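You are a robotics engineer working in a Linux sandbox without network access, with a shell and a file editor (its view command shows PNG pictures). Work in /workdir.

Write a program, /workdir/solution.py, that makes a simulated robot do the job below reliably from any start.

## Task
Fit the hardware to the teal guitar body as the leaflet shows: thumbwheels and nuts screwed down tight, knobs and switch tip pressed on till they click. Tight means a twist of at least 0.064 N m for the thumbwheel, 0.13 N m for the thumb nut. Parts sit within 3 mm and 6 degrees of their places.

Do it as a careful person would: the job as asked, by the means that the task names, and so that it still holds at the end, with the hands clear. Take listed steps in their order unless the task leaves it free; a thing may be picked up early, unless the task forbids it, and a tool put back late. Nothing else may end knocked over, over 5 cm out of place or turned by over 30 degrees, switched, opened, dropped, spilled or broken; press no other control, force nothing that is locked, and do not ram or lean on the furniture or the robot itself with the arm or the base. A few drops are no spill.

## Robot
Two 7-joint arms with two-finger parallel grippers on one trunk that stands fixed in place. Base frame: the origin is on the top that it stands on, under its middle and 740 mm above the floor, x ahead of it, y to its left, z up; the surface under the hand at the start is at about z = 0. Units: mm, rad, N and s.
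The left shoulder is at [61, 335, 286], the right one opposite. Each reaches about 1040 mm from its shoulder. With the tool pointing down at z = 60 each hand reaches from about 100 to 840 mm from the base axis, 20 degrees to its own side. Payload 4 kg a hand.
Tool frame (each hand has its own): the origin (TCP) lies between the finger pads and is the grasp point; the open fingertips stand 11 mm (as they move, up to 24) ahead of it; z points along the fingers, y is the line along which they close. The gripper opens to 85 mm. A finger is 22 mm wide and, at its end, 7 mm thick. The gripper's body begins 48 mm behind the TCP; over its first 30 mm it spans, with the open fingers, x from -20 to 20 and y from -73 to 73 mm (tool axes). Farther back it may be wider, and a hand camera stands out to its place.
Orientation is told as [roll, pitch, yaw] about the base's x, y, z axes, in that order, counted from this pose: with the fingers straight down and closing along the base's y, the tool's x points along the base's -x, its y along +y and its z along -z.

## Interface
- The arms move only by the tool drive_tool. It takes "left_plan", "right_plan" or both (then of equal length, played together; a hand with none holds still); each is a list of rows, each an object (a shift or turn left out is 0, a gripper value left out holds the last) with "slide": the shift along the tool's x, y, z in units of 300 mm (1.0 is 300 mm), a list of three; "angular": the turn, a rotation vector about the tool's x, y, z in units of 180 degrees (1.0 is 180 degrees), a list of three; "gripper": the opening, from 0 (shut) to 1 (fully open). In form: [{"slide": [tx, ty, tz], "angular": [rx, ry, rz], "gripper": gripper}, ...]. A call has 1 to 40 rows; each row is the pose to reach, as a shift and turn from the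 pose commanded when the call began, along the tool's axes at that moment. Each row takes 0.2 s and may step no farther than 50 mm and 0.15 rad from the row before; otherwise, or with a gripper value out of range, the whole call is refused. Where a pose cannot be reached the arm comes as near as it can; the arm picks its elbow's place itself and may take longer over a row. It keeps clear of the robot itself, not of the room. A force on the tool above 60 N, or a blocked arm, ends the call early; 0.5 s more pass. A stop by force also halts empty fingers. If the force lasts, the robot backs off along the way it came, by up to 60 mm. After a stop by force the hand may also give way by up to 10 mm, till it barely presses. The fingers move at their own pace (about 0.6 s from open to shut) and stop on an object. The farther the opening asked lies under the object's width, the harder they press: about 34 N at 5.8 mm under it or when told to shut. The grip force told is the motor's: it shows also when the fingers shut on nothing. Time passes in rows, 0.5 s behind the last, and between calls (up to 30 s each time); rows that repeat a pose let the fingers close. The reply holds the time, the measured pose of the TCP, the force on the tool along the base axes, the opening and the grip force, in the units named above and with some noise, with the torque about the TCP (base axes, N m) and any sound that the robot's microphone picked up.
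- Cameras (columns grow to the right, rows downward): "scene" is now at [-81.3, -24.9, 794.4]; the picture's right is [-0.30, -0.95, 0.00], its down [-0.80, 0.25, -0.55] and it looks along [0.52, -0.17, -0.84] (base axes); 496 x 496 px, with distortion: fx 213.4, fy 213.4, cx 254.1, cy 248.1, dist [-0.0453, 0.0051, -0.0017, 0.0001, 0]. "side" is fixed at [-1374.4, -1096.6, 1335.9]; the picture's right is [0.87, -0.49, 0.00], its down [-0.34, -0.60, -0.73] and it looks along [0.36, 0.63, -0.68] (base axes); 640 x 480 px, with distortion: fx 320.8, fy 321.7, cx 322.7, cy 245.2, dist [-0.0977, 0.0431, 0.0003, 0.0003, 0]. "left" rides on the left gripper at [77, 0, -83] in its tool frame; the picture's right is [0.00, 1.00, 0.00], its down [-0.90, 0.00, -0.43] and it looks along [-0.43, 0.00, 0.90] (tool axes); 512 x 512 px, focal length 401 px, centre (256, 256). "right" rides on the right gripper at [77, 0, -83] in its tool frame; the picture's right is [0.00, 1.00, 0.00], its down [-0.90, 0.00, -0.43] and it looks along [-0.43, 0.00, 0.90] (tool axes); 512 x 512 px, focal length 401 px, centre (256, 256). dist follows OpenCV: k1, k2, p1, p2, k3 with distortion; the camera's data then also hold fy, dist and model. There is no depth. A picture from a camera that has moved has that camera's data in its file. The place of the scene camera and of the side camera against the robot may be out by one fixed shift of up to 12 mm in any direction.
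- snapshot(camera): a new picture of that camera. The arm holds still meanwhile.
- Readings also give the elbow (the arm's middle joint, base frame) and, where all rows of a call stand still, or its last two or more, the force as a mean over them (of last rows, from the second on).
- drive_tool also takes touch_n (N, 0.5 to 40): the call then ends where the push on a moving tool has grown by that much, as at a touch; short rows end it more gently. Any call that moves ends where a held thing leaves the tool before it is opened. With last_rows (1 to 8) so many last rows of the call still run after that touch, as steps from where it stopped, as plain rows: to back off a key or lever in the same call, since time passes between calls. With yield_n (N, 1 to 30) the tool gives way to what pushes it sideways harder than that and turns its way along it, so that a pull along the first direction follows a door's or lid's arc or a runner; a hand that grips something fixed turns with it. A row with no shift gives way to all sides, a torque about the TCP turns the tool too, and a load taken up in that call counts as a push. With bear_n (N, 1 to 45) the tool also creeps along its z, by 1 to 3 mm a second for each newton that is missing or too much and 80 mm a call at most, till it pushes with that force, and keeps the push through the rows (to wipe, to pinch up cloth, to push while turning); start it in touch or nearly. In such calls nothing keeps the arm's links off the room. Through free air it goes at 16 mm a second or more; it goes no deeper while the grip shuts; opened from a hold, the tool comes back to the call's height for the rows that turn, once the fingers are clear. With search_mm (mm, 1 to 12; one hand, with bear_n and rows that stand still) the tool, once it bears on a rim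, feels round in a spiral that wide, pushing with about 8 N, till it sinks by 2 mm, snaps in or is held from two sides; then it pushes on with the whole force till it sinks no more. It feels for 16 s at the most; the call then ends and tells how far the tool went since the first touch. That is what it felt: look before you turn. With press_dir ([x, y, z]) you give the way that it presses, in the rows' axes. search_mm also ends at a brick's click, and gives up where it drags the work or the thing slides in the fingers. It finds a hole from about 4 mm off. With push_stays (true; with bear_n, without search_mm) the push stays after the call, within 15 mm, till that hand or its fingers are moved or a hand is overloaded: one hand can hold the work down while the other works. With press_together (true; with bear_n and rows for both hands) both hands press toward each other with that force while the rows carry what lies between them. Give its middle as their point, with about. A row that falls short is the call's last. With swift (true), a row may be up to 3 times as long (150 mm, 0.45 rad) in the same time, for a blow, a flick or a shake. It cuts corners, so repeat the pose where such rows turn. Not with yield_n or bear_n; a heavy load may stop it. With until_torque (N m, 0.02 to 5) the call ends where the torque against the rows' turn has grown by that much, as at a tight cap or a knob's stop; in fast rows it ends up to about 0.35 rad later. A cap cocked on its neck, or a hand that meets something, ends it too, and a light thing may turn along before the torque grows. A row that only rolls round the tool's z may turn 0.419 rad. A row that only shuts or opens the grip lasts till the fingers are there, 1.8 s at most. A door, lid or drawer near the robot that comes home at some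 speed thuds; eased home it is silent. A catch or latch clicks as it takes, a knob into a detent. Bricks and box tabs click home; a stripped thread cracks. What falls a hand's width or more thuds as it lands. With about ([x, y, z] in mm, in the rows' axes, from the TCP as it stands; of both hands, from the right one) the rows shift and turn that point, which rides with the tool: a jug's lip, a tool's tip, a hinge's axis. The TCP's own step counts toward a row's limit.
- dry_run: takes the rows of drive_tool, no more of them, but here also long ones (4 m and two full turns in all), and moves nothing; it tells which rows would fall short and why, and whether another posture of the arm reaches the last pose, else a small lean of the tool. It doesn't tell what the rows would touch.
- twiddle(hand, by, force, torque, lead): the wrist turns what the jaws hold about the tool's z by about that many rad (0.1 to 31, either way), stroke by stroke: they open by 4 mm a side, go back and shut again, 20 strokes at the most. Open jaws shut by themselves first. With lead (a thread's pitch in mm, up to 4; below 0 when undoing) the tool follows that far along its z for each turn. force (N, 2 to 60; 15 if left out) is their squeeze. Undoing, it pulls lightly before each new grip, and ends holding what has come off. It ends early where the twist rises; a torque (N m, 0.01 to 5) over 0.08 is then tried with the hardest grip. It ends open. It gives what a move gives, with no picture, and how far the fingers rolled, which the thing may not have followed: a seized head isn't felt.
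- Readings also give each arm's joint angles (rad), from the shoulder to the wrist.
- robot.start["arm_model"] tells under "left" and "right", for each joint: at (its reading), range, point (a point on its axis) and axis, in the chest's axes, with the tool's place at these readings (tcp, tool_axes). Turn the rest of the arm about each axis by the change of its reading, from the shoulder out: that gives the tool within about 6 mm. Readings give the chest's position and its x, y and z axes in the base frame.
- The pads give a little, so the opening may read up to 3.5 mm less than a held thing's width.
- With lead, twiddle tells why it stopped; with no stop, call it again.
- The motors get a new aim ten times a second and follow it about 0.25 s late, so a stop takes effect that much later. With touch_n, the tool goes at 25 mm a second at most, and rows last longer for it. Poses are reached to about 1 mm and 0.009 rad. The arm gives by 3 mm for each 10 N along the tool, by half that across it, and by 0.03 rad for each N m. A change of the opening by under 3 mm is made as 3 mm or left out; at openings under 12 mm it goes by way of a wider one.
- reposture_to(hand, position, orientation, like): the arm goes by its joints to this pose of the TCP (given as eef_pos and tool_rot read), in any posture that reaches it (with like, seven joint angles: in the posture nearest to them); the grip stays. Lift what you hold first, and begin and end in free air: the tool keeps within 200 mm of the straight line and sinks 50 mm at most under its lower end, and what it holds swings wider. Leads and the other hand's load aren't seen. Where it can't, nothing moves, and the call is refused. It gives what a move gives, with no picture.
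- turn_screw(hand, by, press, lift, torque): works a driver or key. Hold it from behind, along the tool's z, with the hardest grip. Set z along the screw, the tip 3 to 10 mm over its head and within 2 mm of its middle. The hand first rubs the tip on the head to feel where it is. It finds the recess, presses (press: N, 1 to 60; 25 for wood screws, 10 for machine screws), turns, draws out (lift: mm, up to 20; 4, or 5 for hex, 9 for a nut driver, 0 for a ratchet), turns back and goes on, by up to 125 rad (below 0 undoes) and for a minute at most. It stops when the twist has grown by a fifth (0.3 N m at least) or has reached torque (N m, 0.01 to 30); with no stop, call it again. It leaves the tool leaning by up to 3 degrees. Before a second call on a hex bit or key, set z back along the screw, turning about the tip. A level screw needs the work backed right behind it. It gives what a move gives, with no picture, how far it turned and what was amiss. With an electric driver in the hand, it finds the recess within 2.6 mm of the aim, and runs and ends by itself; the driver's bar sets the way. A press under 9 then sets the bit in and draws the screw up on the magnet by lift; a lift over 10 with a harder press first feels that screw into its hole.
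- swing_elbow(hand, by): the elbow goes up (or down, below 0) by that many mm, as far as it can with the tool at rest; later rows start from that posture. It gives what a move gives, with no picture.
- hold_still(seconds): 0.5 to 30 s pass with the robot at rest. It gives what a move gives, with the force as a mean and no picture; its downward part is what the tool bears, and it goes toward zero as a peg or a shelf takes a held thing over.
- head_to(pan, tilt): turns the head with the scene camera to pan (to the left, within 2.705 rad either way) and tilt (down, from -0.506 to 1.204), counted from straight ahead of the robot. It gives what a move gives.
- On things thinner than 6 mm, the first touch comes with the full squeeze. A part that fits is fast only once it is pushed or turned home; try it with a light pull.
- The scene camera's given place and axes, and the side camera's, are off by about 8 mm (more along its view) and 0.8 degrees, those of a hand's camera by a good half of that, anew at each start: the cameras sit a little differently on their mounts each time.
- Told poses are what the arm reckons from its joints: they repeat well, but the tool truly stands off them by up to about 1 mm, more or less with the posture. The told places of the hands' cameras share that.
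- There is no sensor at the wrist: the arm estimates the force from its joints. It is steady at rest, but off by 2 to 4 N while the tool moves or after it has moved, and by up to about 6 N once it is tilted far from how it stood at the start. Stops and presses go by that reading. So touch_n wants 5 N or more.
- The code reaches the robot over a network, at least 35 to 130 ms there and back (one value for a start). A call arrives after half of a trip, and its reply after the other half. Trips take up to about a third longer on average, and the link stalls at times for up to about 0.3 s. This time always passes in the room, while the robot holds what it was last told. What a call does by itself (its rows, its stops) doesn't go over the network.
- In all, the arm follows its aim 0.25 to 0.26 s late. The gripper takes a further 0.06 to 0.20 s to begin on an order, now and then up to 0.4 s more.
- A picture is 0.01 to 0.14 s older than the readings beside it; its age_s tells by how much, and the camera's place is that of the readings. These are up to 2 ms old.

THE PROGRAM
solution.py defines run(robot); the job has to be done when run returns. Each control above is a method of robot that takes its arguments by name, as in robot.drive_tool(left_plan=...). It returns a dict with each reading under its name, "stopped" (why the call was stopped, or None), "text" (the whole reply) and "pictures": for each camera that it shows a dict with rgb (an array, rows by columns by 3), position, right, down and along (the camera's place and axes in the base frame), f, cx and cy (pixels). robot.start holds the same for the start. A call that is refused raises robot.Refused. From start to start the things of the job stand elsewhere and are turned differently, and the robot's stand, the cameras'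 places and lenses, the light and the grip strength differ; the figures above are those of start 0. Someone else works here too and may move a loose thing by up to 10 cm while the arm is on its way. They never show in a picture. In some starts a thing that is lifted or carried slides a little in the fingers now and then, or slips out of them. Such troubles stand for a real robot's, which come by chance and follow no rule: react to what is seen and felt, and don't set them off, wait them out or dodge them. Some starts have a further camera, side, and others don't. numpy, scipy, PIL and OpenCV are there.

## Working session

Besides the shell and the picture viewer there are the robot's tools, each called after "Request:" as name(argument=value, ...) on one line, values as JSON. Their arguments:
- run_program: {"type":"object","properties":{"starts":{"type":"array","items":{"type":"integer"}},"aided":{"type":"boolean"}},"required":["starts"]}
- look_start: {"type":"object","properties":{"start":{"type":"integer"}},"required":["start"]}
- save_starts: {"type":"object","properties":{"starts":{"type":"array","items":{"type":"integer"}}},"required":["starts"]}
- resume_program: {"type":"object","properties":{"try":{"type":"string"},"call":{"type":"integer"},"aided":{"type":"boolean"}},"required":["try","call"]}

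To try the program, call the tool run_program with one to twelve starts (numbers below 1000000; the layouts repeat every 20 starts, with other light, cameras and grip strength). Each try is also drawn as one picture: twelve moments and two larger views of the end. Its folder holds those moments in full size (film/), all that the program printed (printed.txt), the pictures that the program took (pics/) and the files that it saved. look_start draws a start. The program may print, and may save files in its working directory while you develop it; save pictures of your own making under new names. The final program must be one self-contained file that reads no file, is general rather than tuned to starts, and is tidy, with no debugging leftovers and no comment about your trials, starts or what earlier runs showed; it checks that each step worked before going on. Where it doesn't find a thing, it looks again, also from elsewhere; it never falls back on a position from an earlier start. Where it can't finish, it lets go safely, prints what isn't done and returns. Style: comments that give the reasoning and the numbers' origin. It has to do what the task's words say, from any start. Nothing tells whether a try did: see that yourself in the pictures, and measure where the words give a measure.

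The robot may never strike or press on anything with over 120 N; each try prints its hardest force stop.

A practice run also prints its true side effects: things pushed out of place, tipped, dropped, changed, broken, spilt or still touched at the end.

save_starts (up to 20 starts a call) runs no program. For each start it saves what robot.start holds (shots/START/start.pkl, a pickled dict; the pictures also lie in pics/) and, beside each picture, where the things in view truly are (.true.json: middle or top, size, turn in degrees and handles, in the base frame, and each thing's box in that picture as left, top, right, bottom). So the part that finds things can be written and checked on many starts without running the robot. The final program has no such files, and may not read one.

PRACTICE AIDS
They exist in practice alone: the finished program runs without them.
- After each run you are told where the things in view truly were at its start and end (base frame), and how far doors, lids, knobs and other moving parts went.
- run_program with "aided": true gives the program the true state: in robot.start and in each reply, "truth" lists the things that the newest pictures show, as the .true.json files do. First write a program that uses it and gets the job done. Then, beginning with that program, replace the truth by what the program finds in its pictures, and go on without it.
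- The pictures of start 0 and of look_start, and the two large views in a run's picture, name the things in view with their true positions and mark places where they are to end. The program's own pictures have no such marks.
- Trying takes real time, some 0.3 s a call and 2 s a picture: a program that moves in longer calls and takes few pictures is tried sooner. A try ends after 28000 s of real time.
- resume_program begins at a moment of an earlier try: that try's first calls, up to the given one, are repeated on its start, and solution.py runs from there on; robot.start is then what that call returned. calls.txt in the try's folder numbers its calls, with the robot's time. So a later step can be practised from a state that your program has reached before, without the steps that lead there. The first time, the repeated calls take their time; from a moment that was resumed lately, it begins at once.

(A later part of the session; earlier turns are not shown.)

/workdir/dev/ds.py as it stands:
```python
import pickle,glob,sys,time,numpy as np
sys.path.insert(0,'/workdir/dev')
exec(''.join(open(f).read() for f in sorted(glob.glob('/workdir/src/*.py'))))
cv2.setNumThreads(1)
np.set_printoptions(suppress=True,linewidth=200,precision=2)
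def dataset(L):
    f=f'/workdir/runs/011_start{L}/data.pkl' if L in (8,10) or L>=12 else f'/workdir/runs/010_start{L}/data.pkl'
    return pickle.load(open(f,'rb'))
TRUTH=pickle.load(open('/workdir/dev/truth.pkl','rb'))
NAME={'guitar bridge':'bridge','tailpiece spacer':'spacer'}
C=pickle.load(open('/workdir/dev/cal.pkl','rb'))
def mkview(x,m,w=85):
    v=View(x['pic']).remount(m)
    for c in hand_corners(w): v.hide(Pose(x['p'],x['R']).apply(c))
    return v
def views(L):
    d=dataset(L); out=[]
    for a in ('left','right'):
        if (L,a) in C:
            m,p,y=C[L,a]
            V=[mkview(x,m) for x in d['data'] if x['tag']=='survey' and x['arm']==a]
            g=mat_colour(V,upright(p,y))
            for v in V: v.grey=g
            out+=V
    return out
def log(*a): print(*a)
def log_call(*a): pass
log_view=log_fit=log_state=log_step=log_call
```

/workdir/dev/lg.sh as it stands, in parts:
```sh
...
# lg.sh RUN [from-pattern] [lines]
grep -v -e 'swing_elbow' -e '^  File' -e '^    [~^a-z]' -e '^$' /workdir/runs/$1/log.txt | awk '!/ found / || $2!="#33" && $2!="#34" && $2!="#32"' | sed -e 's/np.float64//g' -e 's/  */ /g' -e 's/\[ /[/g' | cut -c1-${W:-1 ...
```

```bash
cd /workdir; awk '/--- pickup ring/{p=1} p' runs/022_start61/log.txt | grep -v -E "dry run|touch_n|by way of|swing_elbow|body off| above | eased |found |--- " | head -120 | cut -c1-200
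```

```text
  1928 #119 move pickup ring right cost 1.83 w 10.2 lean 0.0 from [ 572.85 -461.66    4.  ] to [348.75 -87.51  46.25]
  1942 #121 loose pickup ring at [ 572.99 -462.28    3.56] off [ 0.14 -0.62 -0.44] 0.0 match 0.93 paint 1.0
  1946 #121 down -0.66 [ 0.05  0.28 -0.66] lift 1.1
  1949 #121 shut 10.4 of 10.2 moved [-0.05  0.28 -0.76] lift 0.5
  1960 #122        drive_tool {} -> stopped in row 8 (right hand): the held thing left the tool; the commanded pose is now the measured one | stopped in row 8 (right hand): the held thing left the too
  1960 #122 TROUBLE the right arm was stopped on its way: stopped in row 8 (right hand): the held thing left the tool; the commanded pose is now the measured one
  1976 #124 seek pickup ring [(0.23, 164.0, -12.0, 5.0, 0), (0.15, 538.0, 157.0, 5.0, 0), (0.14, 159.0, -16.0, -4.0, 11)]
  2015 #128 seek pickup ring [(0.2, 540.0, 157.0, 5.0, 0), (0.2, 164.0, -12.0, 5.0, 0), (0.2, 540.0, 159.0, 5.0, 0)]
  2043 #132 seek pickup ring [(0.75, 359.0, -87.0, 56.0, 7), (0.74, 359.0, -88.0, 51.0, 0), (0.2, 540.0, 157.0, 6.0, 0)]
  2073 #136 seek pickup ring [(0.76, 359.0, -87.0, 55.0, 0), (0.73, 359.0, -87.0, 56.0, 6), (0.25, -26.0, -609.0, 3.0, 0)]
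  2111 #140 seek pickup ring [(0.78, 359.0, -87.0, 56.0, 0), (0.73, 359.0, -87.0, 56.0, 6), (0.27, -27.0, -610.0, 2.0, 0)]
  2141 #144 seek pickup ring [(0.79, 359.0, -87.0, 57.0, 0), (0.74, 359.0, -87.0, 56.0, 7), (0.27, -27.0, -610.0, 2.0, 0)]
  2141 #144 move pickup ring right cost 3.0 w 10.2 lean 0.0 from [ 290.72 -401.26    6.  ] to [348.75 -87.51  46.25]
  2170 #146 loose pickup ring at [ 291.13 -401.93    5.47] off [ 0.41 -0.68 -0.53] 0.0 match 0.96 paint 1.0
  2174 #146 down 0.33 [ 0.27 -0.22  0.33] lift 0.3
  2179 #146 shut 10.1 of 10.2 moved [ 0.27 -0.22  0.23] lift 0.2
  2180 #146        drive_tool {} -> stopped in row 3 (right hand): the held thing left the tool; the commanded pose is now the measured one | stopped in row 3 (right hand): the held thing left the too
  2182 #146 TROUBLE the right arm was stopped: stopped in row 3 (right hand): the held thing left the tool; the commanded pose is now the measured one
  2196 #148 seek pickup ring [(0.91, 290.0, -401.0, 6.0, 0), (0.81, 290.0, -401.0, 6.0, 0), (0.62, 358.0, -76.0, 50.0, 0)]
  2196 #148 move pickup ring right cost 2.72 w 10.2 lean 0.0 from [ 289.97 -400.93    6.  ] to [348.75 -87.51  46.25]
  2216 #150 loose pickup ring at [ 289.74 -401.39    5.38] off [-0.23 -0.46 -0.62] 0.0 match 0.95 paint 1.0
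  2219 #150 down -0.38 [ 0.26  0.02 -0.38] lift 1.6
  2222 #150 shut 10.1 of 10.2 moved [ 0.36  0.02 -0.38] lift 1.5
  2239 #152 held pickup ring [-0.16  0.63 -0.15] [ 0.22 -0.22 -0.01] [0.92] | [-0.16  0.61 -0.31] [ 0.35 -0.85  0.08] [0.92] |
  2248 #152 lowered [3.15 5.2  9.5 ] 7.42 depth -7.06 force [-1.2  1.2  1. ] lift -6.2
  2266 #152        drive_tool {'bear_n': 10, 'press_dir': [-0.00386172251676547, -7.70221416569914e-09, 0.9999925435218022], 'search_mm': 4} -> None | the right tool went since the first touch: [0.7, 
  2268 #152 searched [4.85 5.7  6.6 ] depth -6.89 force [-2.5  0.8  8.2]
  2269 #153 held pickup ring [-0.08 -0.04 -0.06] [-0.6 -0.1  0. ] [0.94] | [-0.09 -0.04 -0.07] [-0.59 -0.23  0.02] [0.94] |
  2270 #153 TROUBLE the pickup ring does not go onto its seat
  2287 #155 held pickup ring [ 0.15 -0.36  0.71] [-0.5  -0.19  0.  ] [0.9] | [ 0.17 -0.35  0.63] [-0.42 -0.73  0.13] [0.91] |
  2302 #155 lowered [ 1.75  2.02 -0.37] 0.39 depth 0.29 force [-1.8  0.1  6.6] lift 2.8
  2319 #155        drive_tool {'bear_n': 10, 'press_dir': [-0.008956463277939817, 1.0783665259524697e-07, 0.9999598900783667], 'search_mm': 4} -> None | the right tool went since the first touch: [-0.
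  2325 #155 searched [ 1.45 -0.28 -1.57] depth 1.69 force [ 0.2  0.6 11. ]
  2329 #156 held pickup ring [ 0.22 -0.78  3.47] [-1.21 -0.05 -0.44] [0.43] | [-0.28 -0.74 10.83] [-0.09 24.81 -0.64] [0.39] |
  2347 #158       wider [ 0.13  1.1  15.3 ] [-0.    0.   -0.21] [0.74 0.54] [0.85 0.57]
  2347 #158       wider [ 0.1  -0.11 -2.02] [-0.09  6.45 -0.01] [0.85 0.57] [0.97 0.84]
  2347 #158 seat pickup ring off [-0.67 -0.29 13.72] angle 6.5 match [0.97 0.84]
  2347 #158 move pickup ring right cost 5.41 w 48 lean -0.11 from [349.61 -88.35  63.31] to [456.   155.35   2.  ]
  2389 #160 loose pickup ring at [349.73 -88.35  63.56] off [0.1  0.04 0.25] -0.0 match 0.96 paint 1.0
  2393 #160 down 0.26 [-0.26  0.15  0.26] lift 2.1
  2398 #160 shut 5.2 of 48 moved [ 0.14 -9.25 -1.24] lift 1.2
  2398 #160 TROUBLE the fingers shut to 5 mm on a pickup ring of 48 mm
  2403 #160 move pickup ring left cost 5.41 w 10.2 lean -0.01 from [349.73 -88.35  63.56] to [456.   155.35   2.  ]
  2454 #162       wider [ 4.78 -0.57 -2.59] [-1.73 -4.14 -0.93] [0.69 0.68] [0.93 0.9 ]
  2454 #162 loose pickup ring at [349.91 -76.73  59.9 ] off [ 0.61 11.62 -3.69] 0.0 match 0.92 paint 1.0
  2454 #162 move pickup ring left cost 4.06 w 10.2 lean -0.15 from [349.91 -76.73  59.9 ] to [348.87 -87.69  45.61]
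  2495 #164 loose pickup ring at [349.99 -76.64  59.84] off [ 0.09  0.09 -0.06] 0.0 match 0.92 paint 1.0
  2499 #164 down -0.01 [ 0.26 -0.51 -0.01] lift 0.2
  2502 #164 shut 10.1 of 10.2 moved [ 0.26 -0.51 -0.11] lift 0.2
  2511 #166 held pickup ring [-0.05  0.48 -0.04] [ 0.16 -0.08 -0.2 ] [0.81] | [-0.13  0.57 -0.61] [-0.42 -2.71 -0.57] [0.85] |
  2520 #166 lowered [-0.17 -0.85 -2.15] 0.27 depth 2.28 force [-1.8 -0.8  3.4] lift 2.5
  2531 #168 seat pickup ring off [-0.48  0.08  7.26] angle 0.3 match [0.95 0.85]
  2543 #170 seat pickup ring off [-0.6   0.21  7.74] angle 0.4 match [0.97 0.9 ]
  2555 #170 pressed home [ 0.39 -0.73  0.62] False
  2572 #172 seat pickup ring off [-1.04  0.26  7.97] angle 0.5 match [0.95 0.9 ]
  2572 #172 move pickup ring left cost 1.8 w 10.2 lean 0.0 from [348.34 -86.54  58.11] to [348.58 -85.5   46.14]
  2586 #174 loose pickup ring at [348.31 -86.3   57.83] off [-0.02  0.24 -0.28] 0.0 match 0.91 paint 1.0
  2590 #174 down 0.18 [0.28 0.33 0.18] lift -0.2
  2593 #174 shut 10.4 of 10.2 moved [ 0.28  0.43 -0.02] lift -0.2
  2603 #176 held pickup ring [-0.13  0.37 -0.1 ] [ 0.   -0.11 -0.15] [0.91] | [-0.18  0.38 -0.18] [-0.07 -0.69 -0.23] [0.92] |
  2613 #176 lowered [-0.18 -0.15 -2.52] 0.33 depth 2.65 force [0.3 0.6 0.3] lift -0.4
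  2624 #178 seat pickup ring off [ 0.25 -0.21  7.2 ] angle 0.2 match [0.96 0.92]
  2636 #180 seat pickup ring off [ 0.15 -0.08  7.84] angle 0.1 match [0.96 0.89]
  2646 #180 pressed home [ 0.13 -1.17  0.21] False
  2663 #182 seat pickup ring off [-0.19  0.31  7.87] angle 0.1 match [0.94 0.9 ]
  2663 #182 move pickup ring left cost 4.49 w 10.2 lean -0.15 from [348.2  -85.59  57.78] to [348.5  -85.4   45.91]
  2704 #184 loose pickup ring at [348.3  -85.55  57.69] off [ 0.11  0.04 -0.09] -0.0 match 0.93 paint 1.0
  2707 #184 down -0.35 [ 0.2   0.19 -0.35] lift 1.0
  2710 #184 shut 10.1 of 10.2 moved [ 0.2   0.19 -0.35] lift 1.0
  2721 #186 held pickup ring [-0.08  0.47 -0.06] [ 0.07 -0.17 -0.29] [0.81] | [-0.19  0.59 -0.78] [-0.59 -2.74 -0.6 ] [0.85] |
  2730 #186 lowered [-0.42 -0.75 -2.42] 0.24 depth 2.25 force [-1.9  0.   3.4] lift 4.2
  2746 #188 seat pickup ring off [-0.24  0.21  7.29] angle 0.1 match [0.97 0.87]
  2756 #190 seat pickup ring off [-0.45  0.31  7.87] angle 0.0 match [0.95 0.89]
  2766 #190 pressed home [ 0.44 -0.58  0.04] False
  2782 #192 seat pickup ring off [-0.75  0.61  7.57] angle 0.2 match [0.98 0.91]
  2782 #192 move pickup ring left cost 1.8 w 10.2 lean 0.0 from [348.   -86.07  57.71] to [348.59 -85.32  46.13]
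  2798 #194 loose pickup ring at [348.13 -86.19  57.66] off [ 0.13 -0.11 -0.04] 0.0 match 0.93 paint 1.0
  2802 #194 down 0.04 [ 0.17 -0.28  0.04] lift -0.7
  2805 #194 shut 10.4 of 10.2 moved [ 0.17 -0.28 -0.06] lift -0.7
  2815 #196 held pickup ring [-0.13  0.47 -0.1 ] [ 0.28 -0.21 -0.17] [0.91] | [-0.18  0.5  -0.23] [ 0.15 -0.95 -0.25] [0.92] |
  2824 #196 lowered [-0.14  0.16 -2.66] 0.24 depth 2.74 force [ 0.6 -0.5  3.9] lift 2.8
  2835 #198 seat pickup ring off [ 0.36 -0.18  7.34] angle 0.2 match [0.94 0.89]
  2845 #200 seat pickup ring off [ 0.44 -0.08  7.39] angle 0.0 match [0.97 0.86]
  2855 #200 pressed home [ 0.09 -0.43  0.64] False
  2870 #202 seat pickup ring off [ 0.05 -0.45  7.73] angle 0.1 match [0.97 0.9 ]
  2870 #202 move pickup ring left cost 1.8 w 10.2 lean 0.0 from [349.08 -85.27  57.85] to [348.64 -85.32  46.12]
  2884 #204 loose pickup ring at [348.95 -85.36  57.77] off [-0.13 -0.09 -0.08] 0.0 match 0.93 paint 1.0
  2888 #204 down 0.03 [-0.35 -0.43  0.03] lift 0.4
  2891 #204 shut 10.1 of 10.2 moved [-0.35 -0.43  0.03] lift 0.7
  2892 #204        drive_tool {} -> stopped in row 3 (left hand): the held thing left the tool; the commanded pose is now the measured one | stopped in row 3 (left hand): the held thing left the tool;
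  2895 #204 TROUBLE the left arm was stopped: stopped in row 3 (left hand): the held thing left the tool; the commanded pose is now the measured one
  2917 #206 seek pickup ring [(0.75, 346.0, -85.0, 55.0, 0), (0.75, 346.0, -85.0, 55.0, 0), (0.72, 346.0, -85.0, 58.0, 0)]
  2934 #208 seat pickup ring off [-0.1   2.61  8.12] angle 0.2 match [0.98 0.88]
  2945 #208 pressed home [ 0.9   0.37 -0.33] False
  2960 #210 seat pickup ring off [-0.4   2.38  8.04] angle 0.2 match [0.98 0.9 ]
  2960 #210 move pickup ring right cost 1.88 w 10.2 lean 0.0 from [346.46 -85.47  58.48] to [348.84 -85.04  46.44]
  2974 #212 loose pickup ring at [346.58 -85.51  58.15] off [ 0.11 -0.04 -0.33] 0.0 match 0.86 paint 1.0
  2978 #212 down 0.25 [0.23 0.02 0.25] lift 2.3
  2981 #212 shut 10.4 of 10.2 moved [ 0.03 -0.28 -0.05] lift 2.0
  2990 #214 held pickup ring [-0.21  0.22 -0.82] [-0.85 -0.22  0.17] [0.73] | [-0.15  0.26 -1.18] [-1.13 -1.02  0.06] [0.76] |
  2999 #214 lowered [ 0.17 -0.66 -3.59] 0.41 depth 3.31 force [-1.4  2.   1.2] lift 0.0
  3010 #216 seat pickup ring off [-0.02  0.56  6.65] angle 0.2 match [0.98 0.84]
  3023 #218 seat pickup ring off [0.61 0.59 7.09] angle 0.2 match [0.97 0.86]
  3033 #218 pressed home [0.55 0.76 0.17] False
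  3049 #220 seat pickup ring off [-0.7   0.78  7.07] angle 0.1 match [0.97 0.89]
  3049 #220 move pickup ring right cost 1.88 w 10.2 lean 0.0 from [348.4  -85.95  57.39] to [349.17 -85.24  46.32]
  3064 #222 loose pickup ring at [348.77 -85.94  57.87] off [0.37 0.01 0.48] 0.0 match 0.91 paint 1.0
  3067 #222 down -0.26 [ 0.03  0.25 -0.26] lift 1.3
  3070 #222 shut 10.1 of 10.2 moved [ 0.03  0.25 -0.26] lift 1.3
  3079 #224 held pickup ring [0.07 0.2  0.06] [-0.47 -0.14 -0.28] [0.73] | [-0.09  0.24 -0.07] [-0.69 -1.51 -0.36] [0.73] |
  3088 #224 lowered [ 0.66 -0.38 -3.11] 0.35 depth 3.23 force [-1.7  1.3  3.7] lift 1.6
  3100 #226 seat pickup ring off [-0.17 -0.52  7.41] angle 0.4 match [0.95 0.82]
  3112 #228 seat pickup ring off [ 0.13 -0.27  7.09] angle 0.5 match [0.97 0.89]
  3123 #228 pressed home [0.32 0.22 0.25] False
  3139 #230 seat pickup ring off [-0.47 -0.38  7.23] angle 0.6 match [0.97 0.88]
  3139 #230 move pickup ring right cost 1.88 w 10.2 lean 0.0 from [349.7  -85.82  57.87] to [349.31 -85.36  46.64]
  3152 #232 loose pickup ring at [349.67 -86.05  57.28] off [-0.03 -0.23 -0.59] 0.0 match 0.88 paint 1.0
  3156 #232 down -0.77 [-0.07  0.03 -0.77] lift 1.8
  3159 #232 shut 10.1 of 10.2 moved [-0.07  0.03 -0.67] lift 2.0
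  3169 #234 held pickup ring [-0.11  0.99 -0.08] [-0.26 -0.29 -0.14] [0.74] | [-0.11  0.94 -0.42] [ 0.18 -1.66  0.03] [0.74] |
```

```bash
cd /workdir; cat dev/t_map.py; cat dev/t_s.py; cat dev/t_c.py; cat dev/rv.py
```

```text
import sys; sys.path.insert(0,'/workdir/dev')
from t_case import *
def draw(b,p,extra=(),label=''):
    S=1.6; H=120; im=np.full((int(2*H*S),)*2+(3,),255,np.uint8); c=p.middle[:2]
    px=lambda xy:np.round(np.stack([(H-(xy[...,1]-c[1]))*S,(H-(xy[...,0]-c[0]))*S],-1)).astype(np.int32)
    cv2.fillPoly(im,[px(b.room.mat)],(215,215,215))
    g=b.room.grid.xy[b.room.heights>0]
    for q,h in zip(px(g),b.room.heights[b.room.heights>0]): cv2.circle(im,tuple(q.tolist()),3,(255,200,int(min(h,255))),-1)
    cv2.line(im,*[tuple(px(np.array([b.room.wall,y])).tolist()) for y in (-900,900)],(0,0,0),2)
    for t in b.things(p)+ROBOT_FEET: cv2.polylines(im,[px(t.polygon)],True,(30,90,160),1)
    cs=p.pose.apply(p.kind.corners); cv2.polylines(im,[px(hull(cs))],True,(0,0,255),2)
    if p.kind is GUARD:
        for q in cs[:6]: cv2.putText(im,'%.0f'%q[2],tuple(px(q[:2]).tolist()),0,.4,(0,0,0),1)
    for poly,col in extra: cv2.polylines(im,[px(poly)],True,col,1)
    for k,l in enumerate(label.split('\n')): cv2.putText(im,l,(3,14+15*k),0,.45,(0,0,0),1)
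    im[-1]=0; im[:,-1]=0
    return im
def tips(pose,w):
    return [pose.apply([(x,s*y,tip_reach(w)) for x,y in ((-11,w/2),(11,w/2),(11,w/2+8),(-11,w/2+8))])[:,:2] for s in (-1,1)]
def one(a):
    b=state(a); p=first(p for p in b.parts if p.kind is b.kind and p.seat is None and b.displaced(p)); b.ground(p); ex=[]; label=a+' '+p.kind.name
    t=time.process_time(); m=b.next_move(p,b.seat)
    if m:
        ex+=[(q,(255,0,0)) for q in tips(m.pick,m.width)]; label+='\nmove %s %.1f slope %.2f lean %.2f -> z%.0f R%.1f'%(m.arm.name,m.cost,m.pick.R[2,1],m.pick.R[2,0],m.target.p[2],m.target.R[2,2])
    label+=' %.0fs'%(time.process_time()-t); t=time.process_time(); s=b.best_shove(p)
    if s:
        ex+=[(q,(0,150,0)) for q in tips(s.pick,0)+tips(s.target,0)]+[(hull(p.pose.apply(p.kind.corners)+s.target.p-s.pick.p-8*unit(s.target.p-s.pick.p)),(200,0,200))]; label+='\nshove %s %.1f lean %.2f %.0fs'%(s.arm.name,s.cost,s.pick.R[2,0],time.process_time()-t)
    return draw(b,p,ex,label)
def save(ims):
    w=min(4,len(ims)); ims+=[ims[0]*0]*(-len(ims)%w)
    cv2.imwrite('/workdir/dev/v/m.png',np.vstack([np.hstack(ims[k:k+w]) for k in range(0,len(ims),w)]))
if __name__=='__main__':
    from multiprocessing import Pool
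    save(Pool(2,maxtasksperchild=1).map(one,sys.argv[1:],1))
import sys; sys.path.insert(0,'/workdir/dev')
from t_case import *
for a in sys.argv[1:]:
    b=state(a); p=first(p for p in b.parts if p.kind is b.kind and p.seat is None and b.displaced(p)); b.ground(p)
    hand,obs=hand_balls(0),b.obstacles(p); print(a)
    for cost,way in b.ways_out(p):
        s='  %.1f %s'%(cost,way[:2].round())
        for arm in b.arms:
            ch=pushers(p,way); r=b.ranked(arm,ch,hand,obs+[p.prism()],0,(0,15,40)); r0=b.ranked(arm,ch,hand,obs,0,(0,15,40))
            s+=' | %d %d %d'%(len(ch),len(r0),len(r))
            if r:
                s+=' best path gap %.1f'%max(b.clearance(arm,straight(st,st.shifted(way+10*unit(way)),5),hand,obs).min() for _,st in r)
        print(s)
"""t_c.py run:n:k ...: plain zoomed crops of logged fits."""
import sys; sys.path.insert(0,'/workdir/dev')
from rv import *
ims=[]; runs={}
for a in sys.argv[1:]:
    r,last,*w=a.split(':'); r=r if '_' in r else os.environ.get('RUN','020')+'_start'+r; R=runs.setdefault(r,None) or Run(r); runs[r]=R
    f=[f for f in R.fits if f[0][-1]==int(last)][-1]; pose=Pose(f[1],f[2]); k=KINDS[f[3]]
    for n in ([f[0][int(w[0])]] if w else f[0]):
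        v=R[n]; h=int(1.15*401*(k.radius+5)/np.linalg.norm(v.camera.p-pose.p))
        im=cv2.resize(crop(v,pose.apply(UP*k.height/2),h,max(2,400//h),[],.8),(380,380),interpolation=cv2.INTER_AREA); cv2.putText(im,r[-2:]+' #%d'%n,(280,16),0,.5,(0,255,255),1); ims.append(im)
w=min(4,len(ims)); ims+=[ims[0]*0]*(-len(ims)%w)
cv2.imwrite('/workdir/dev/v/m.png',np.vstack([np.hstack(ims[k:k+w]) for k in range(0,len(ims),w)]))
"""Views of a run: R=load('012_start9'); R[n] is a View."""
from ds import *
import json,os
from mont import mont
def stream(f):
    out=[]
    if not os.path.exists(f): return out
    with open(f,'rb') as h:
        while True:
            try: out.append(pickle.load(h))
            except EOFError: return out
class Run:
    def __init__(s,name):
        s.d=glob.glob('/workdir/runs/'+name+'*')[0] if not os.path.isdir('/workdir/runs/'+name) else '/workdir/runs/'+name
        s.meta={m['n']:m for m in stream(s.d+'/views.pkl')}
        s.fits=stream(s.d+'/fits.pkl')
        s.state=pickle.load(open(s.d+'/state.pkl','rb')) if os.path.exists(s.d+'/state.pkl') else None
        s.files=[(f,json.load(open(f[:-3]+'json'))) for f in sorted(glob.glob(s.d+'/pics/*.png'),key=lambda f:int(os.path.basename(f).split('_')[0])) if ('left' in f or 'right' in f) and not os.path.basename(f).startswith('000_')]
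    def file(s,n):
        m=s.meta[n]
        if n<=len(s.files) and np.linalg.norm(np.array(s.files[n-1][1]['position'])-m['told'][0])<0.3: return s.files[n-1][0]
        c=[(np.linalg.norm(np.array(j['position'])-m['told'][0])+0.001*abs(k+1-n),f) for k,(f,j) in enumerate(s.files)]
        d,f=min(c); assert d<1,('no picture',n); return f
    def __getitem__(s,n):
        m=s.meta[n]; p,R=m['told']
        v=View(dict(rgb=cv2.imread(s.file(n))[...,::-1],position=p,right=R[:,0],down=R[:,1],along=R[:,2],f=m['focal'][0],fy=m['focal'][1],cx=m['centre'][0],cy=m['centre'][1]))
        k=int(m['arm']=='right')
        v.remount(m['mount'] if np.any(m['mount']) or not s.state else s.state['mounts'][k]); v.grey=m['grey'] if m['grey'] is not None or not s.state else s.state['greys'][k]
        v.tool=Pose(*m['tool']); v.n=n; v.meta=m
        for c in hand_corners(m['w']): v.hide(v.tool.apply(c))
        return v
KINDS={k.name:k for k in LEAFLET_ORDER}
def crop(v,at,half=60,zoom=4,edges=(),gamma=1.0):
    c=v.project(np.array(at,float)); x0,y0=int(c[0])-half,int(c[1])-half
    im=(255*(v.rgb[...,::-1]/255)**gamma).astype(np.uint8)
    M=np.array([[zoom,0,-x0*zoom+(zoom-1)/2],[0,zoom,-y0*zoom+(zoom-1)/2]],float)
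    im=cv2.warpAffine(im,M,(2*half*zoom,)*2,flags=cv2.INTER_CUBIC)
    for e,col in zip(edges,[(0,0,255),(0,255,0),(255,0,255)]):
        for p in v.project(e.points[e.seen_from(v.camera.p)]):
            q=M@[p[0],p[1],1]; cv2.circle(im,(int(round(q[0])),int(round(q[1]))),1,col,-1)
    cv2.putText(im,'#%d'%v.n,(3,14),0,0.5,(0,255,255),1)
    return im

class Fake:
    """Enough of a robot for planning."""
    class Refused(Exception): pass
    start={f'{n}_{k}':v for n in('left','right') for k,v in (('eef_pos',[0,0,0]),('tool_rot',[0,0,0]),('gripper_width',85))}
    start['pictures']={n:dict(rgb=np.zeros((512,512,3)),position=[0,0,0],right=[1,0,0],down=[0,1,0],along=[0,0,1],f=401,cx=256,cy=256) for n in ('left','right')}
def set_pose(arm,pose,w=None):
    r=arm.reply=dict(arm.reply); n=arm.name
    r[n+'_eef_pos']=pose.p; r[n+'_tool_rot']=Rotation.from_matrix(pose.R@np.diag([-1.,1,-1])).as_euler('xyz')
    r[n+'_joint angles']=arm.joints_for(pose); r[n+'_elbow']=arm.elbow_for(pose)[1]; arm.aim=pose
    if w is not None: r[n+'_gripper_width']=w
def offline(b):
    for a in b.arms:
        a.can_follow=lambda rows:True; a.raise_elbow=lambda:None; a.settle=lambda:None
        def drive(rows,opening=None,a=a,**o): set_pose(a,rows[-1],opening); a.last=rows
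        a.drive=drive
    return b
def from_survey(R):
    b=Fitter(Fake); s=R.state; b.body=Pose(*s['body']); b.parts=[Part(KINDS[k],Pose(p,Rm)) for k,p,Rm in s['parts']]
    b.overviews=[R[n] for n in R.meta if R.meta[n]['grey'] is None]
    for a,m,g in zip(b.arms,s['mounts'],s['greys']): a.mount=m; a.grey=g; set_pose(a,a.parking()); a.parked=True
    b.first_views=list(b.overviews); b.origins=[p.prism() for p in b.parts]; b.map_room(); b.adopt([],1); b.room=None; b.map_room(); return offline(b)

def from_step(R,n):
    """The state at the last step that began at or before picture n."""
    s=[s for s in stream(R.d+'/steps.pkl') if s['n']<=n][-1]; b=from_survey(R); P=lambda x:x and Pose(*x)
    def part(d):
        p=Part(KINDS[d['kind']],P(d['pose'])); p.ends_known=d['ends_known']; p.fast=d['fast']; p.tries=d.get('tries',0); p.seat=P(d['seat']); p.home=None if d['home'] is None else p.kind.seats[d['home']]; return p
    extra=len(s['overviews'])>len(b.overviews)
    b.body=P(s['body']); b.parts=[part(d) for d in s['parts']]; b.phantoms=[part(d) for d in s['phantoms']]; b.failures=[(b.arms[x[0]],P(x[1])) for x in s['failures'] if isinstance(x[0],int)]
    if extra: b.overviews=[R[k] for k in s['overviews']]; b.map_room()
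    for a,d in zip(b.arms,s['arms']):
        a.reply=d['reply']; a.aim=P(d['aim']); a.parked=d['parked']; a.load=None if d['load'] is None else b.parts[d['load']]; a.held=P(d['held']); a.holding=d['holding']; a.across=a.holding+1
    b.kind=KINDS[s['kind']]; b.seat=b.kind.seats[s['seat']]
    return b
```

```bash
cd /workdir; cat dev/t_case.py; (RUN=022 timeout 400 python dev/t_map.py 65:70; cp dev/v/m.png dev/v/m1.png; RUN=022 timeout 100 python dev/t_s.py 65:70) 2>&1 | tail -20; RUN=022 python dev/t_c.py 65:66 61:158; python - <<'E'
import cv2,numpy as np
a=cv2.imread('/workdir/dev/v/m1.png'); b=cv2.imread('/workdir/dev/v/m.png')
a=cv2.resize(a,(380,380)); cv2.imwrite('/workdir/dev/v/m.png',np.hstack([a,b]))
E
```

```text
"""t_case.py start:n ...: the state at the step after picture n; what would be done."""
import sys; sys.path.insert(0,'/workdir/dev')
from rv import *
import ds
def state(a):
    r,n=a.split(':'); r=r if '_' in r else os.environ.get('RUN','020')+'_start'+r
    R=Run(r); b=from_step(R,int(n)); b.failures=[]; return b
def show(a):
    b=state(a); out=''
    for p in b.parts:
        if p.kind is b.kind and p.seat is None and b.displaced(p):
            b.ground(p)
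            t=time.process_time(); out+='%s %s %s leans %s tilt %.0f %s low %.1f floor %.0f\n'%(a,p.kind.name,p.middle.round(),p.leans,np.degrees(arccos(abs(p.up[2]))),'stands' if p.stands else 'lies' if p.lies else 'inverted',p.pose.apply(p.kind.corners)[:,2].min(),b.room.floor(p.middle))
            m=b.next_move(p,b.seat)
            out+='    %s %.0fs\n'%(m and (m.arm.name,round(m.cost,2),m.width,p.frame.local(m.pick.p).round(1),(p.frame.R.T@m.pick.R[:,2]).round(2),m.target.p.round(),round(m.target.R[2,2],1)),time.process_time()-t)
    return out or a+' no displaced part\n'
if __name__=='__main__':
    from multiprocessing import Pool
    for r in Pool(2,maxtasksperchild=1).imap(show,sys.argv[1:]): print(r,end='',flush=True)
65:70
  -0.3 [78. -0.] | 39 0 0 | 39 0 0
  -0.9 [64. 17.] | 39 0 0 | 39 0 0
  -0.3 [16.  9.] | 39 0 0 | 39 0 0
  -0.5 [8. 8.] | 39 0 0 | 39 0 0
  -0.5 [ 6. 10.] | 39 0 0 | 39 0 0
  -0.4 [ 3. 12.] | 39 0 0 | 39 0 0
  -0.4 [ 0. 12.] | 39 0 0 | 39 0 0
  -0.5 [-3. 12.] | 39 0 0 | 39 0 0
  -0.7 [-6. 10.] | 39 0 0 | 39 0 0
  -0.5 [-13.  13.] | 39 0 0 | 39 0 0
  -0.7 [-21.  12.] | 39 0 0 | 39 0 0
  -1.7 [-87.  23.] | 39 0 0 | 39 0 0
```

View /workdir/dev/v/m.png

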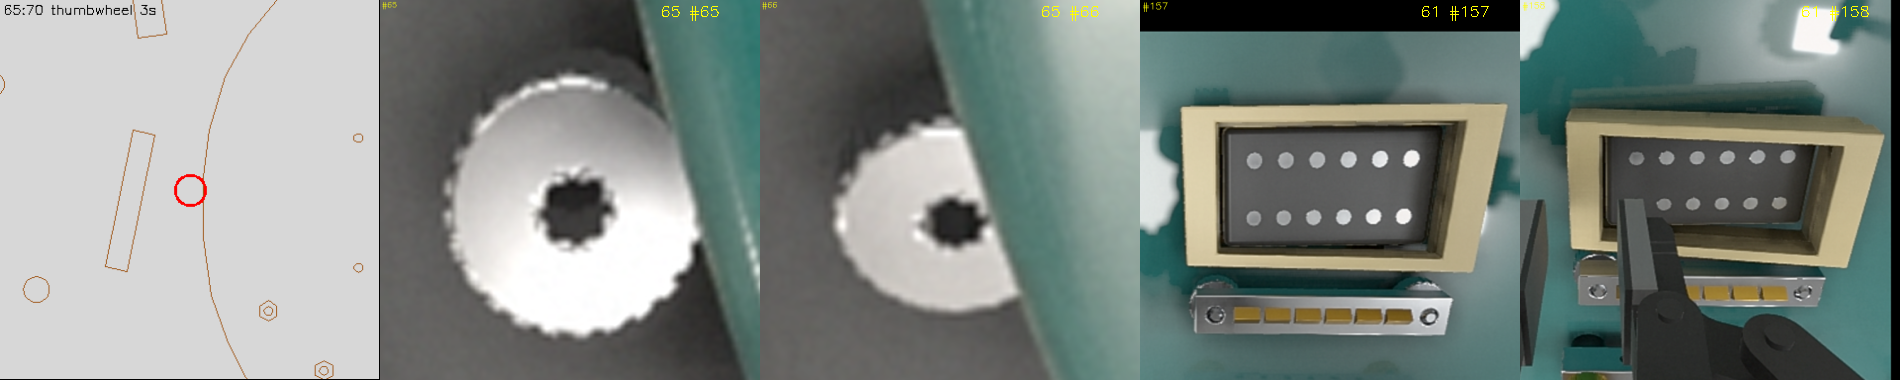

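```bash
cd /workdir; for s in 61 63 65 66 70 72 75; do echo "== $s"; grep -v -E "dry run|touch_n|by way of|swing_elbow|body off| above | eased |found |--- |twiddle|drive_tool" runs/022_start$s/log.txt | awk '/ move /{m=$0} / shut /{s=$0} /TROUBLE.*(left the)/{print m; print s; print substr($0,1,90); getline; print}' | cut -c1-150; done
```

```text
== 61
   975 #65 move spacer right cost 1.12 w 16.14 lean 0.0 from [336.79 273.64   6.  ] to [390.25   2.82  45.79]
   995 #67 shut 16.4 of 16.14 moved [ 0.14  0.19 -0.21] lift -0.6
  1006 #68 TROUBLE the right arm was stopped on its way: stopped in row 7 (right hand): th
  1029 #70 seek spacer [(0.81, 375.0, -16.0, 50.0, 0), (0.69, 374.0, -16.0, 49.0, 0), (0.34, 609.0, 116.0, 9.0, 90)]
  1928 #119 move pickup ring right cost 1.83 w 10.2 lean 0.0 from [ 572.85 -461.66    4.  ] to [348.75 -87.51  46.25]
  1949 #121 shut 10.4 of 10.2 moved [-0.05  0.28 -0.76] lift 0.5
  1960 #122 TROUBLE the right arm was stopped on its way: stopped in row 8 (right hand): t
  1976 #124 seek pickup ring [(0.23, 164.0, -12.0, 5.0, 0), (0.15, 538.0, 157.0, 5.0, 0), (0.14, 159.0, -16.0, -4.0, 11)]
  2141 #144 move pickup ring right cost 3.0 w 10.2 lean 0.0 from [ 290.72 -401.26    6.  ] to [348.75 -87.51  46.25]
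  2179 #146 shut 10.1 of 10.2 moved [ 0.27 -0.22  0.23] lift 0.2
  2182 #146 TROUBLE the right arm was stopped: stopped in row 3 (right hand): the held thi
  2196 #148 seek pickup ring [(0.91, 290.0, -401.0, 6.0, 0), (0.81, 290.0, -401.0, 6.0, 0), (0.62, 358.0, -76.0, 50.0, 0)]
  2870 #202 move pickup ring left cost 1.8 w 10.2 lean 0.0 from [349.08 -85.27  57.85] to [348.64 -85.32  46.12]
  2891 #204 shut 10.1 of 10.2 moved [-0.35 -0.43  0.03] lift 0.7
  2895 #204 TROUBLE the left arm was stopped: stopped in row 3 (left hand): the held thing
  2917 #206 seek pickup ring [(0.75, 346.0, -85.0, 55.0, 0), (0.75, 346.0, -85.0, 55.0, 0), (0.72, 346.0, -85.0, 58.0, 0)]
  3771 #300 move pickup ring right cost 1.88 w 10.2 lean 0.0 from [348.7  -85.04  57.79] to [349.26 -84.91  46.55]
  3792 #302 shut 10.4 of 10.2 moved [0.3  0.22 0.33] lift 1.3
  3796 #302 TROUBLE the right arm was stopped: stopped in row 3 (right hand): the held thi
  3810 #304 seek pickup ring [(0.76, 352.0, -85.0, 56.0, 0), (0.76, 352.0, -85.0, 56.0, 0), (0.69, 352.0, -84.0, 58.0, 5)]
== 63
  2080 #107 move neck pickup right cost 0.27 w 38 lean 0.0 from [ 408.02 -336.84   13.  ] to [347.8  -84.82  34.48]
  2100 #109 shut 37.8 of 38 moved [-0.23 -0.02  0.24] lift 2.7
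  2104 #109 TROUBLE the right arm was stopped on its way: stopped in row 5 (right hand): t
  2120 #111 seek neck pickup [(0.83, 402.0, -379.0, 20.0, 90), (0.73, 402.0, -379.0, 20.0, 90), (0.42, 400.0, -391.0, 13.0, 180)]
  2670 #156 move switch tip left cost 4.46 w 12.1 lean -0.3 from [574.53 254.01   6.05] to [464.   303.79   8.05]
  2693 #158 shut 12.5 of 12.1 moved [0.55 0.04 0.15] lift 2.1
  2702 #158 TROUBLE the left arm was stopped on its way: stopped in row 23 (left hand): th
  2715 #160 seek switch tip [(0.84, 461.0, 307.0, 7.0, 90), (0.72, 461.0, 307.0, 13.0, 90), (0.54, 463.0, 308.0, 9.0, 0)]
  2732 #162 move switch tip right cost 3.16 w 12.1 lean 0.96 from [461.   307.2    8.05] to [444.   243.79   2.  ]
  2770 #164 shut 12.1 of 12.1 moved [-0.66  0.04 -0.5 ] lift -0.5
  2776 #164 TROUBLE the right arm was stopped on its way: stopped in row 12 (right hand): 
  2802 #166 seek switch tip [(0.87, 467.0, 271.0, 7.0, 90), (0.78, 467.0, 271.0, 10.0, 90), (0.59, 469.0, 268.0, 9.0, 0)]
== 65
   284 #37 move thumbwheel left cost 1.0 w 19.16 lean 0.0 from [573.93 336.53   4.  ] to [311.27  53.58  47.85]
   306 #39 shut 18.4 of 19.16 moved [-0.11 -0.    0.35] lift 2.0
   313 #39 TROUBLE the left arm was stopped on its way: stopped in row 15 (left hand): the
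   325 #41 seek thumbwheel [(0.44, 383.0, 242.0, 5.0, 0), (0.43, 356.0, 210.0, 5.0, 0), (0.41, 357.0, 208.0, 9.0, 24)]
   355 #45 move thumbwheel left cost 3.01 w 19.16 lean -0.3 from [421.89 226.28   6.  ] to [311.27  53.58  47.85]
   381 #47 shut 17.3 of 19.16 moved [0.54 0.35 1.42] lift 3.7
   384 #47 TROUBLE the left arm was stopped: stopped in row 3 (left hand): the held thing 
   397 #49 seek thumbwheel [(0.92, 422.0, 223.0, 5.0, 0), (0.83, 422.0, 223.0, 6.0, 0), (0.55, 358.0, 245.0, 11.0, 90)]
== 66
  1029 #71 move tailpiece left cost 0.26 w 18.0 lean 0.0 from [629.82 220.17   6.  ] to [349.47   3.22  52.94]
  1050 #73 shut 18.1 of 18.0 moved [ 0.42 -0.11 -0.18] lift 1.4
  1054 #73 TROUBLE the left arm was stopped on its way: stopped in row 4 (left hand): the 
  1066 #75 seek tailpiece [(0.96, 631.0, 220.0, 6.0, 0), (0.86, 630.0, 220.0, 4.0, 10), (0.86, 631.0, 220.0, 4.0, 5)]
  1899 #114 move pickup ring right cost 2.12 w 10.2 lean 0.0 from [ 426.39 -498.85    6.  ] to [349.73 -87.46  45.49]
  1930 #116 shut 9.9 of 10.2 moved [-0.08  0.65  0.26] lift 1.0
  1968 #118 TROUBLE the pickup ring has left the fingers
  1983 #120 seek pickup ring [(0.75, 353.0, -87.0, 52.0, 0), (0.74, 353.0, -87.0, 53.0, 0), (0.68, 353.0, -87.0, 54.0, 9)]
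== 70
  1812 #108 move pickup ring right cost 1.93 w 10.2 lean 0.0 from [ 363.71 -551.27    6.  ] to [ 299.03 -138.05   45.75]
  1836 #110 shut 9.9 of 10.2 moved [-0.01  0.55  0.33] lift 2.2
  1839 #110 TROUBLE the right arm was stopped on its way: stopped in row 1 (right hand): t
  1852 #112 seek pickup ring [(0.95, 364.0, -552.0, 6.0, 0), (0.8, 365.0, -552.0, 4.0, 9), (0.44, 464.0, -327.0, 25.0, 90)]
  1852 #112 move pickup ring right cost 1.93 w 10.2 lean 0.0 from [ 364.34 -551.66    6.  ] to [ 299.03 -138.05   45.75]
  1875 #114 shut 9.9 of 10.2 moved [-0.16 -0.21  0.11] lift 1.4
  1881 #114 TROUBLE the right arm was stopped on its way: stopped in row 13 (right hand): 
  1894 #116 seek pickup ring [(0.89, 282.0, -303.0, 49.0, 0), (0.79, 282.0, -303.0, 49.0, 0), (0.6, 266.0, -323.0, 21.0, 9)]
== 72
  1943 #119 move pickup ring right cost 2.71 w 10.2 lean -0.15 from [ 100.92 -579.92    4.  ] to [ 299.75 -333.91   46.06]
  1962 #121 shut 10.0 of 10.2 moved [0.47 0.11 0.29] lift 0.8
  1966 #121 TROUBLE the right arm was stopped on its way: stopped in row 6 (right hand): t
  1980 #123 seek pickup ring [(0.79, 112.0, -596.0, 5.0, 0), (0.69, 112.0, -595.0, 4.0, 3), (0.37, 106.0, -530.0, 5.0, 0)]
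== 75
   217 #33 move thumbwheel left cost 1.0 w 19.16 lean 0.0 from [459.6  316.39   6.  ] to [312.52  53.1   47.17]
   265 #35 shut 18.9 of 19.16 moved [-0.27 -0.14 -0.13] lift 0.3
   271 #35 TROUBLE the left arm was stopped on its way: stopped in row 8 (left hand): the 
   285 #37 seek thumbwheel [(0.91, 426.0, 275.0, 5.0, 0), (0.82, 427.0, 275.0, 6.0, 0), (0.41, 173.0, 144.0, 5.0, 0)]
  1744 #101 move bridge pickup right cost 1.02 w 70 lean 0.0 from [ 523.54 -455.58   11.  ] to [348.43  13.02  32.91]
  1772 #103 shut 69.9 of 70 moved [0.04 0.22 0.32] lift -0.6
  1777 #103 TROUBLE the right arm was stopped on its way: stopped in row 8 (right hand): t
  1792 #105 seek bridge pickup [(0.86, 446.0, -432.0, 12.0, 0), (0.71, 456.0, -431.0, 12.0, 0), (0.68, 447.0, -430.0, 12.0, 8)]
```

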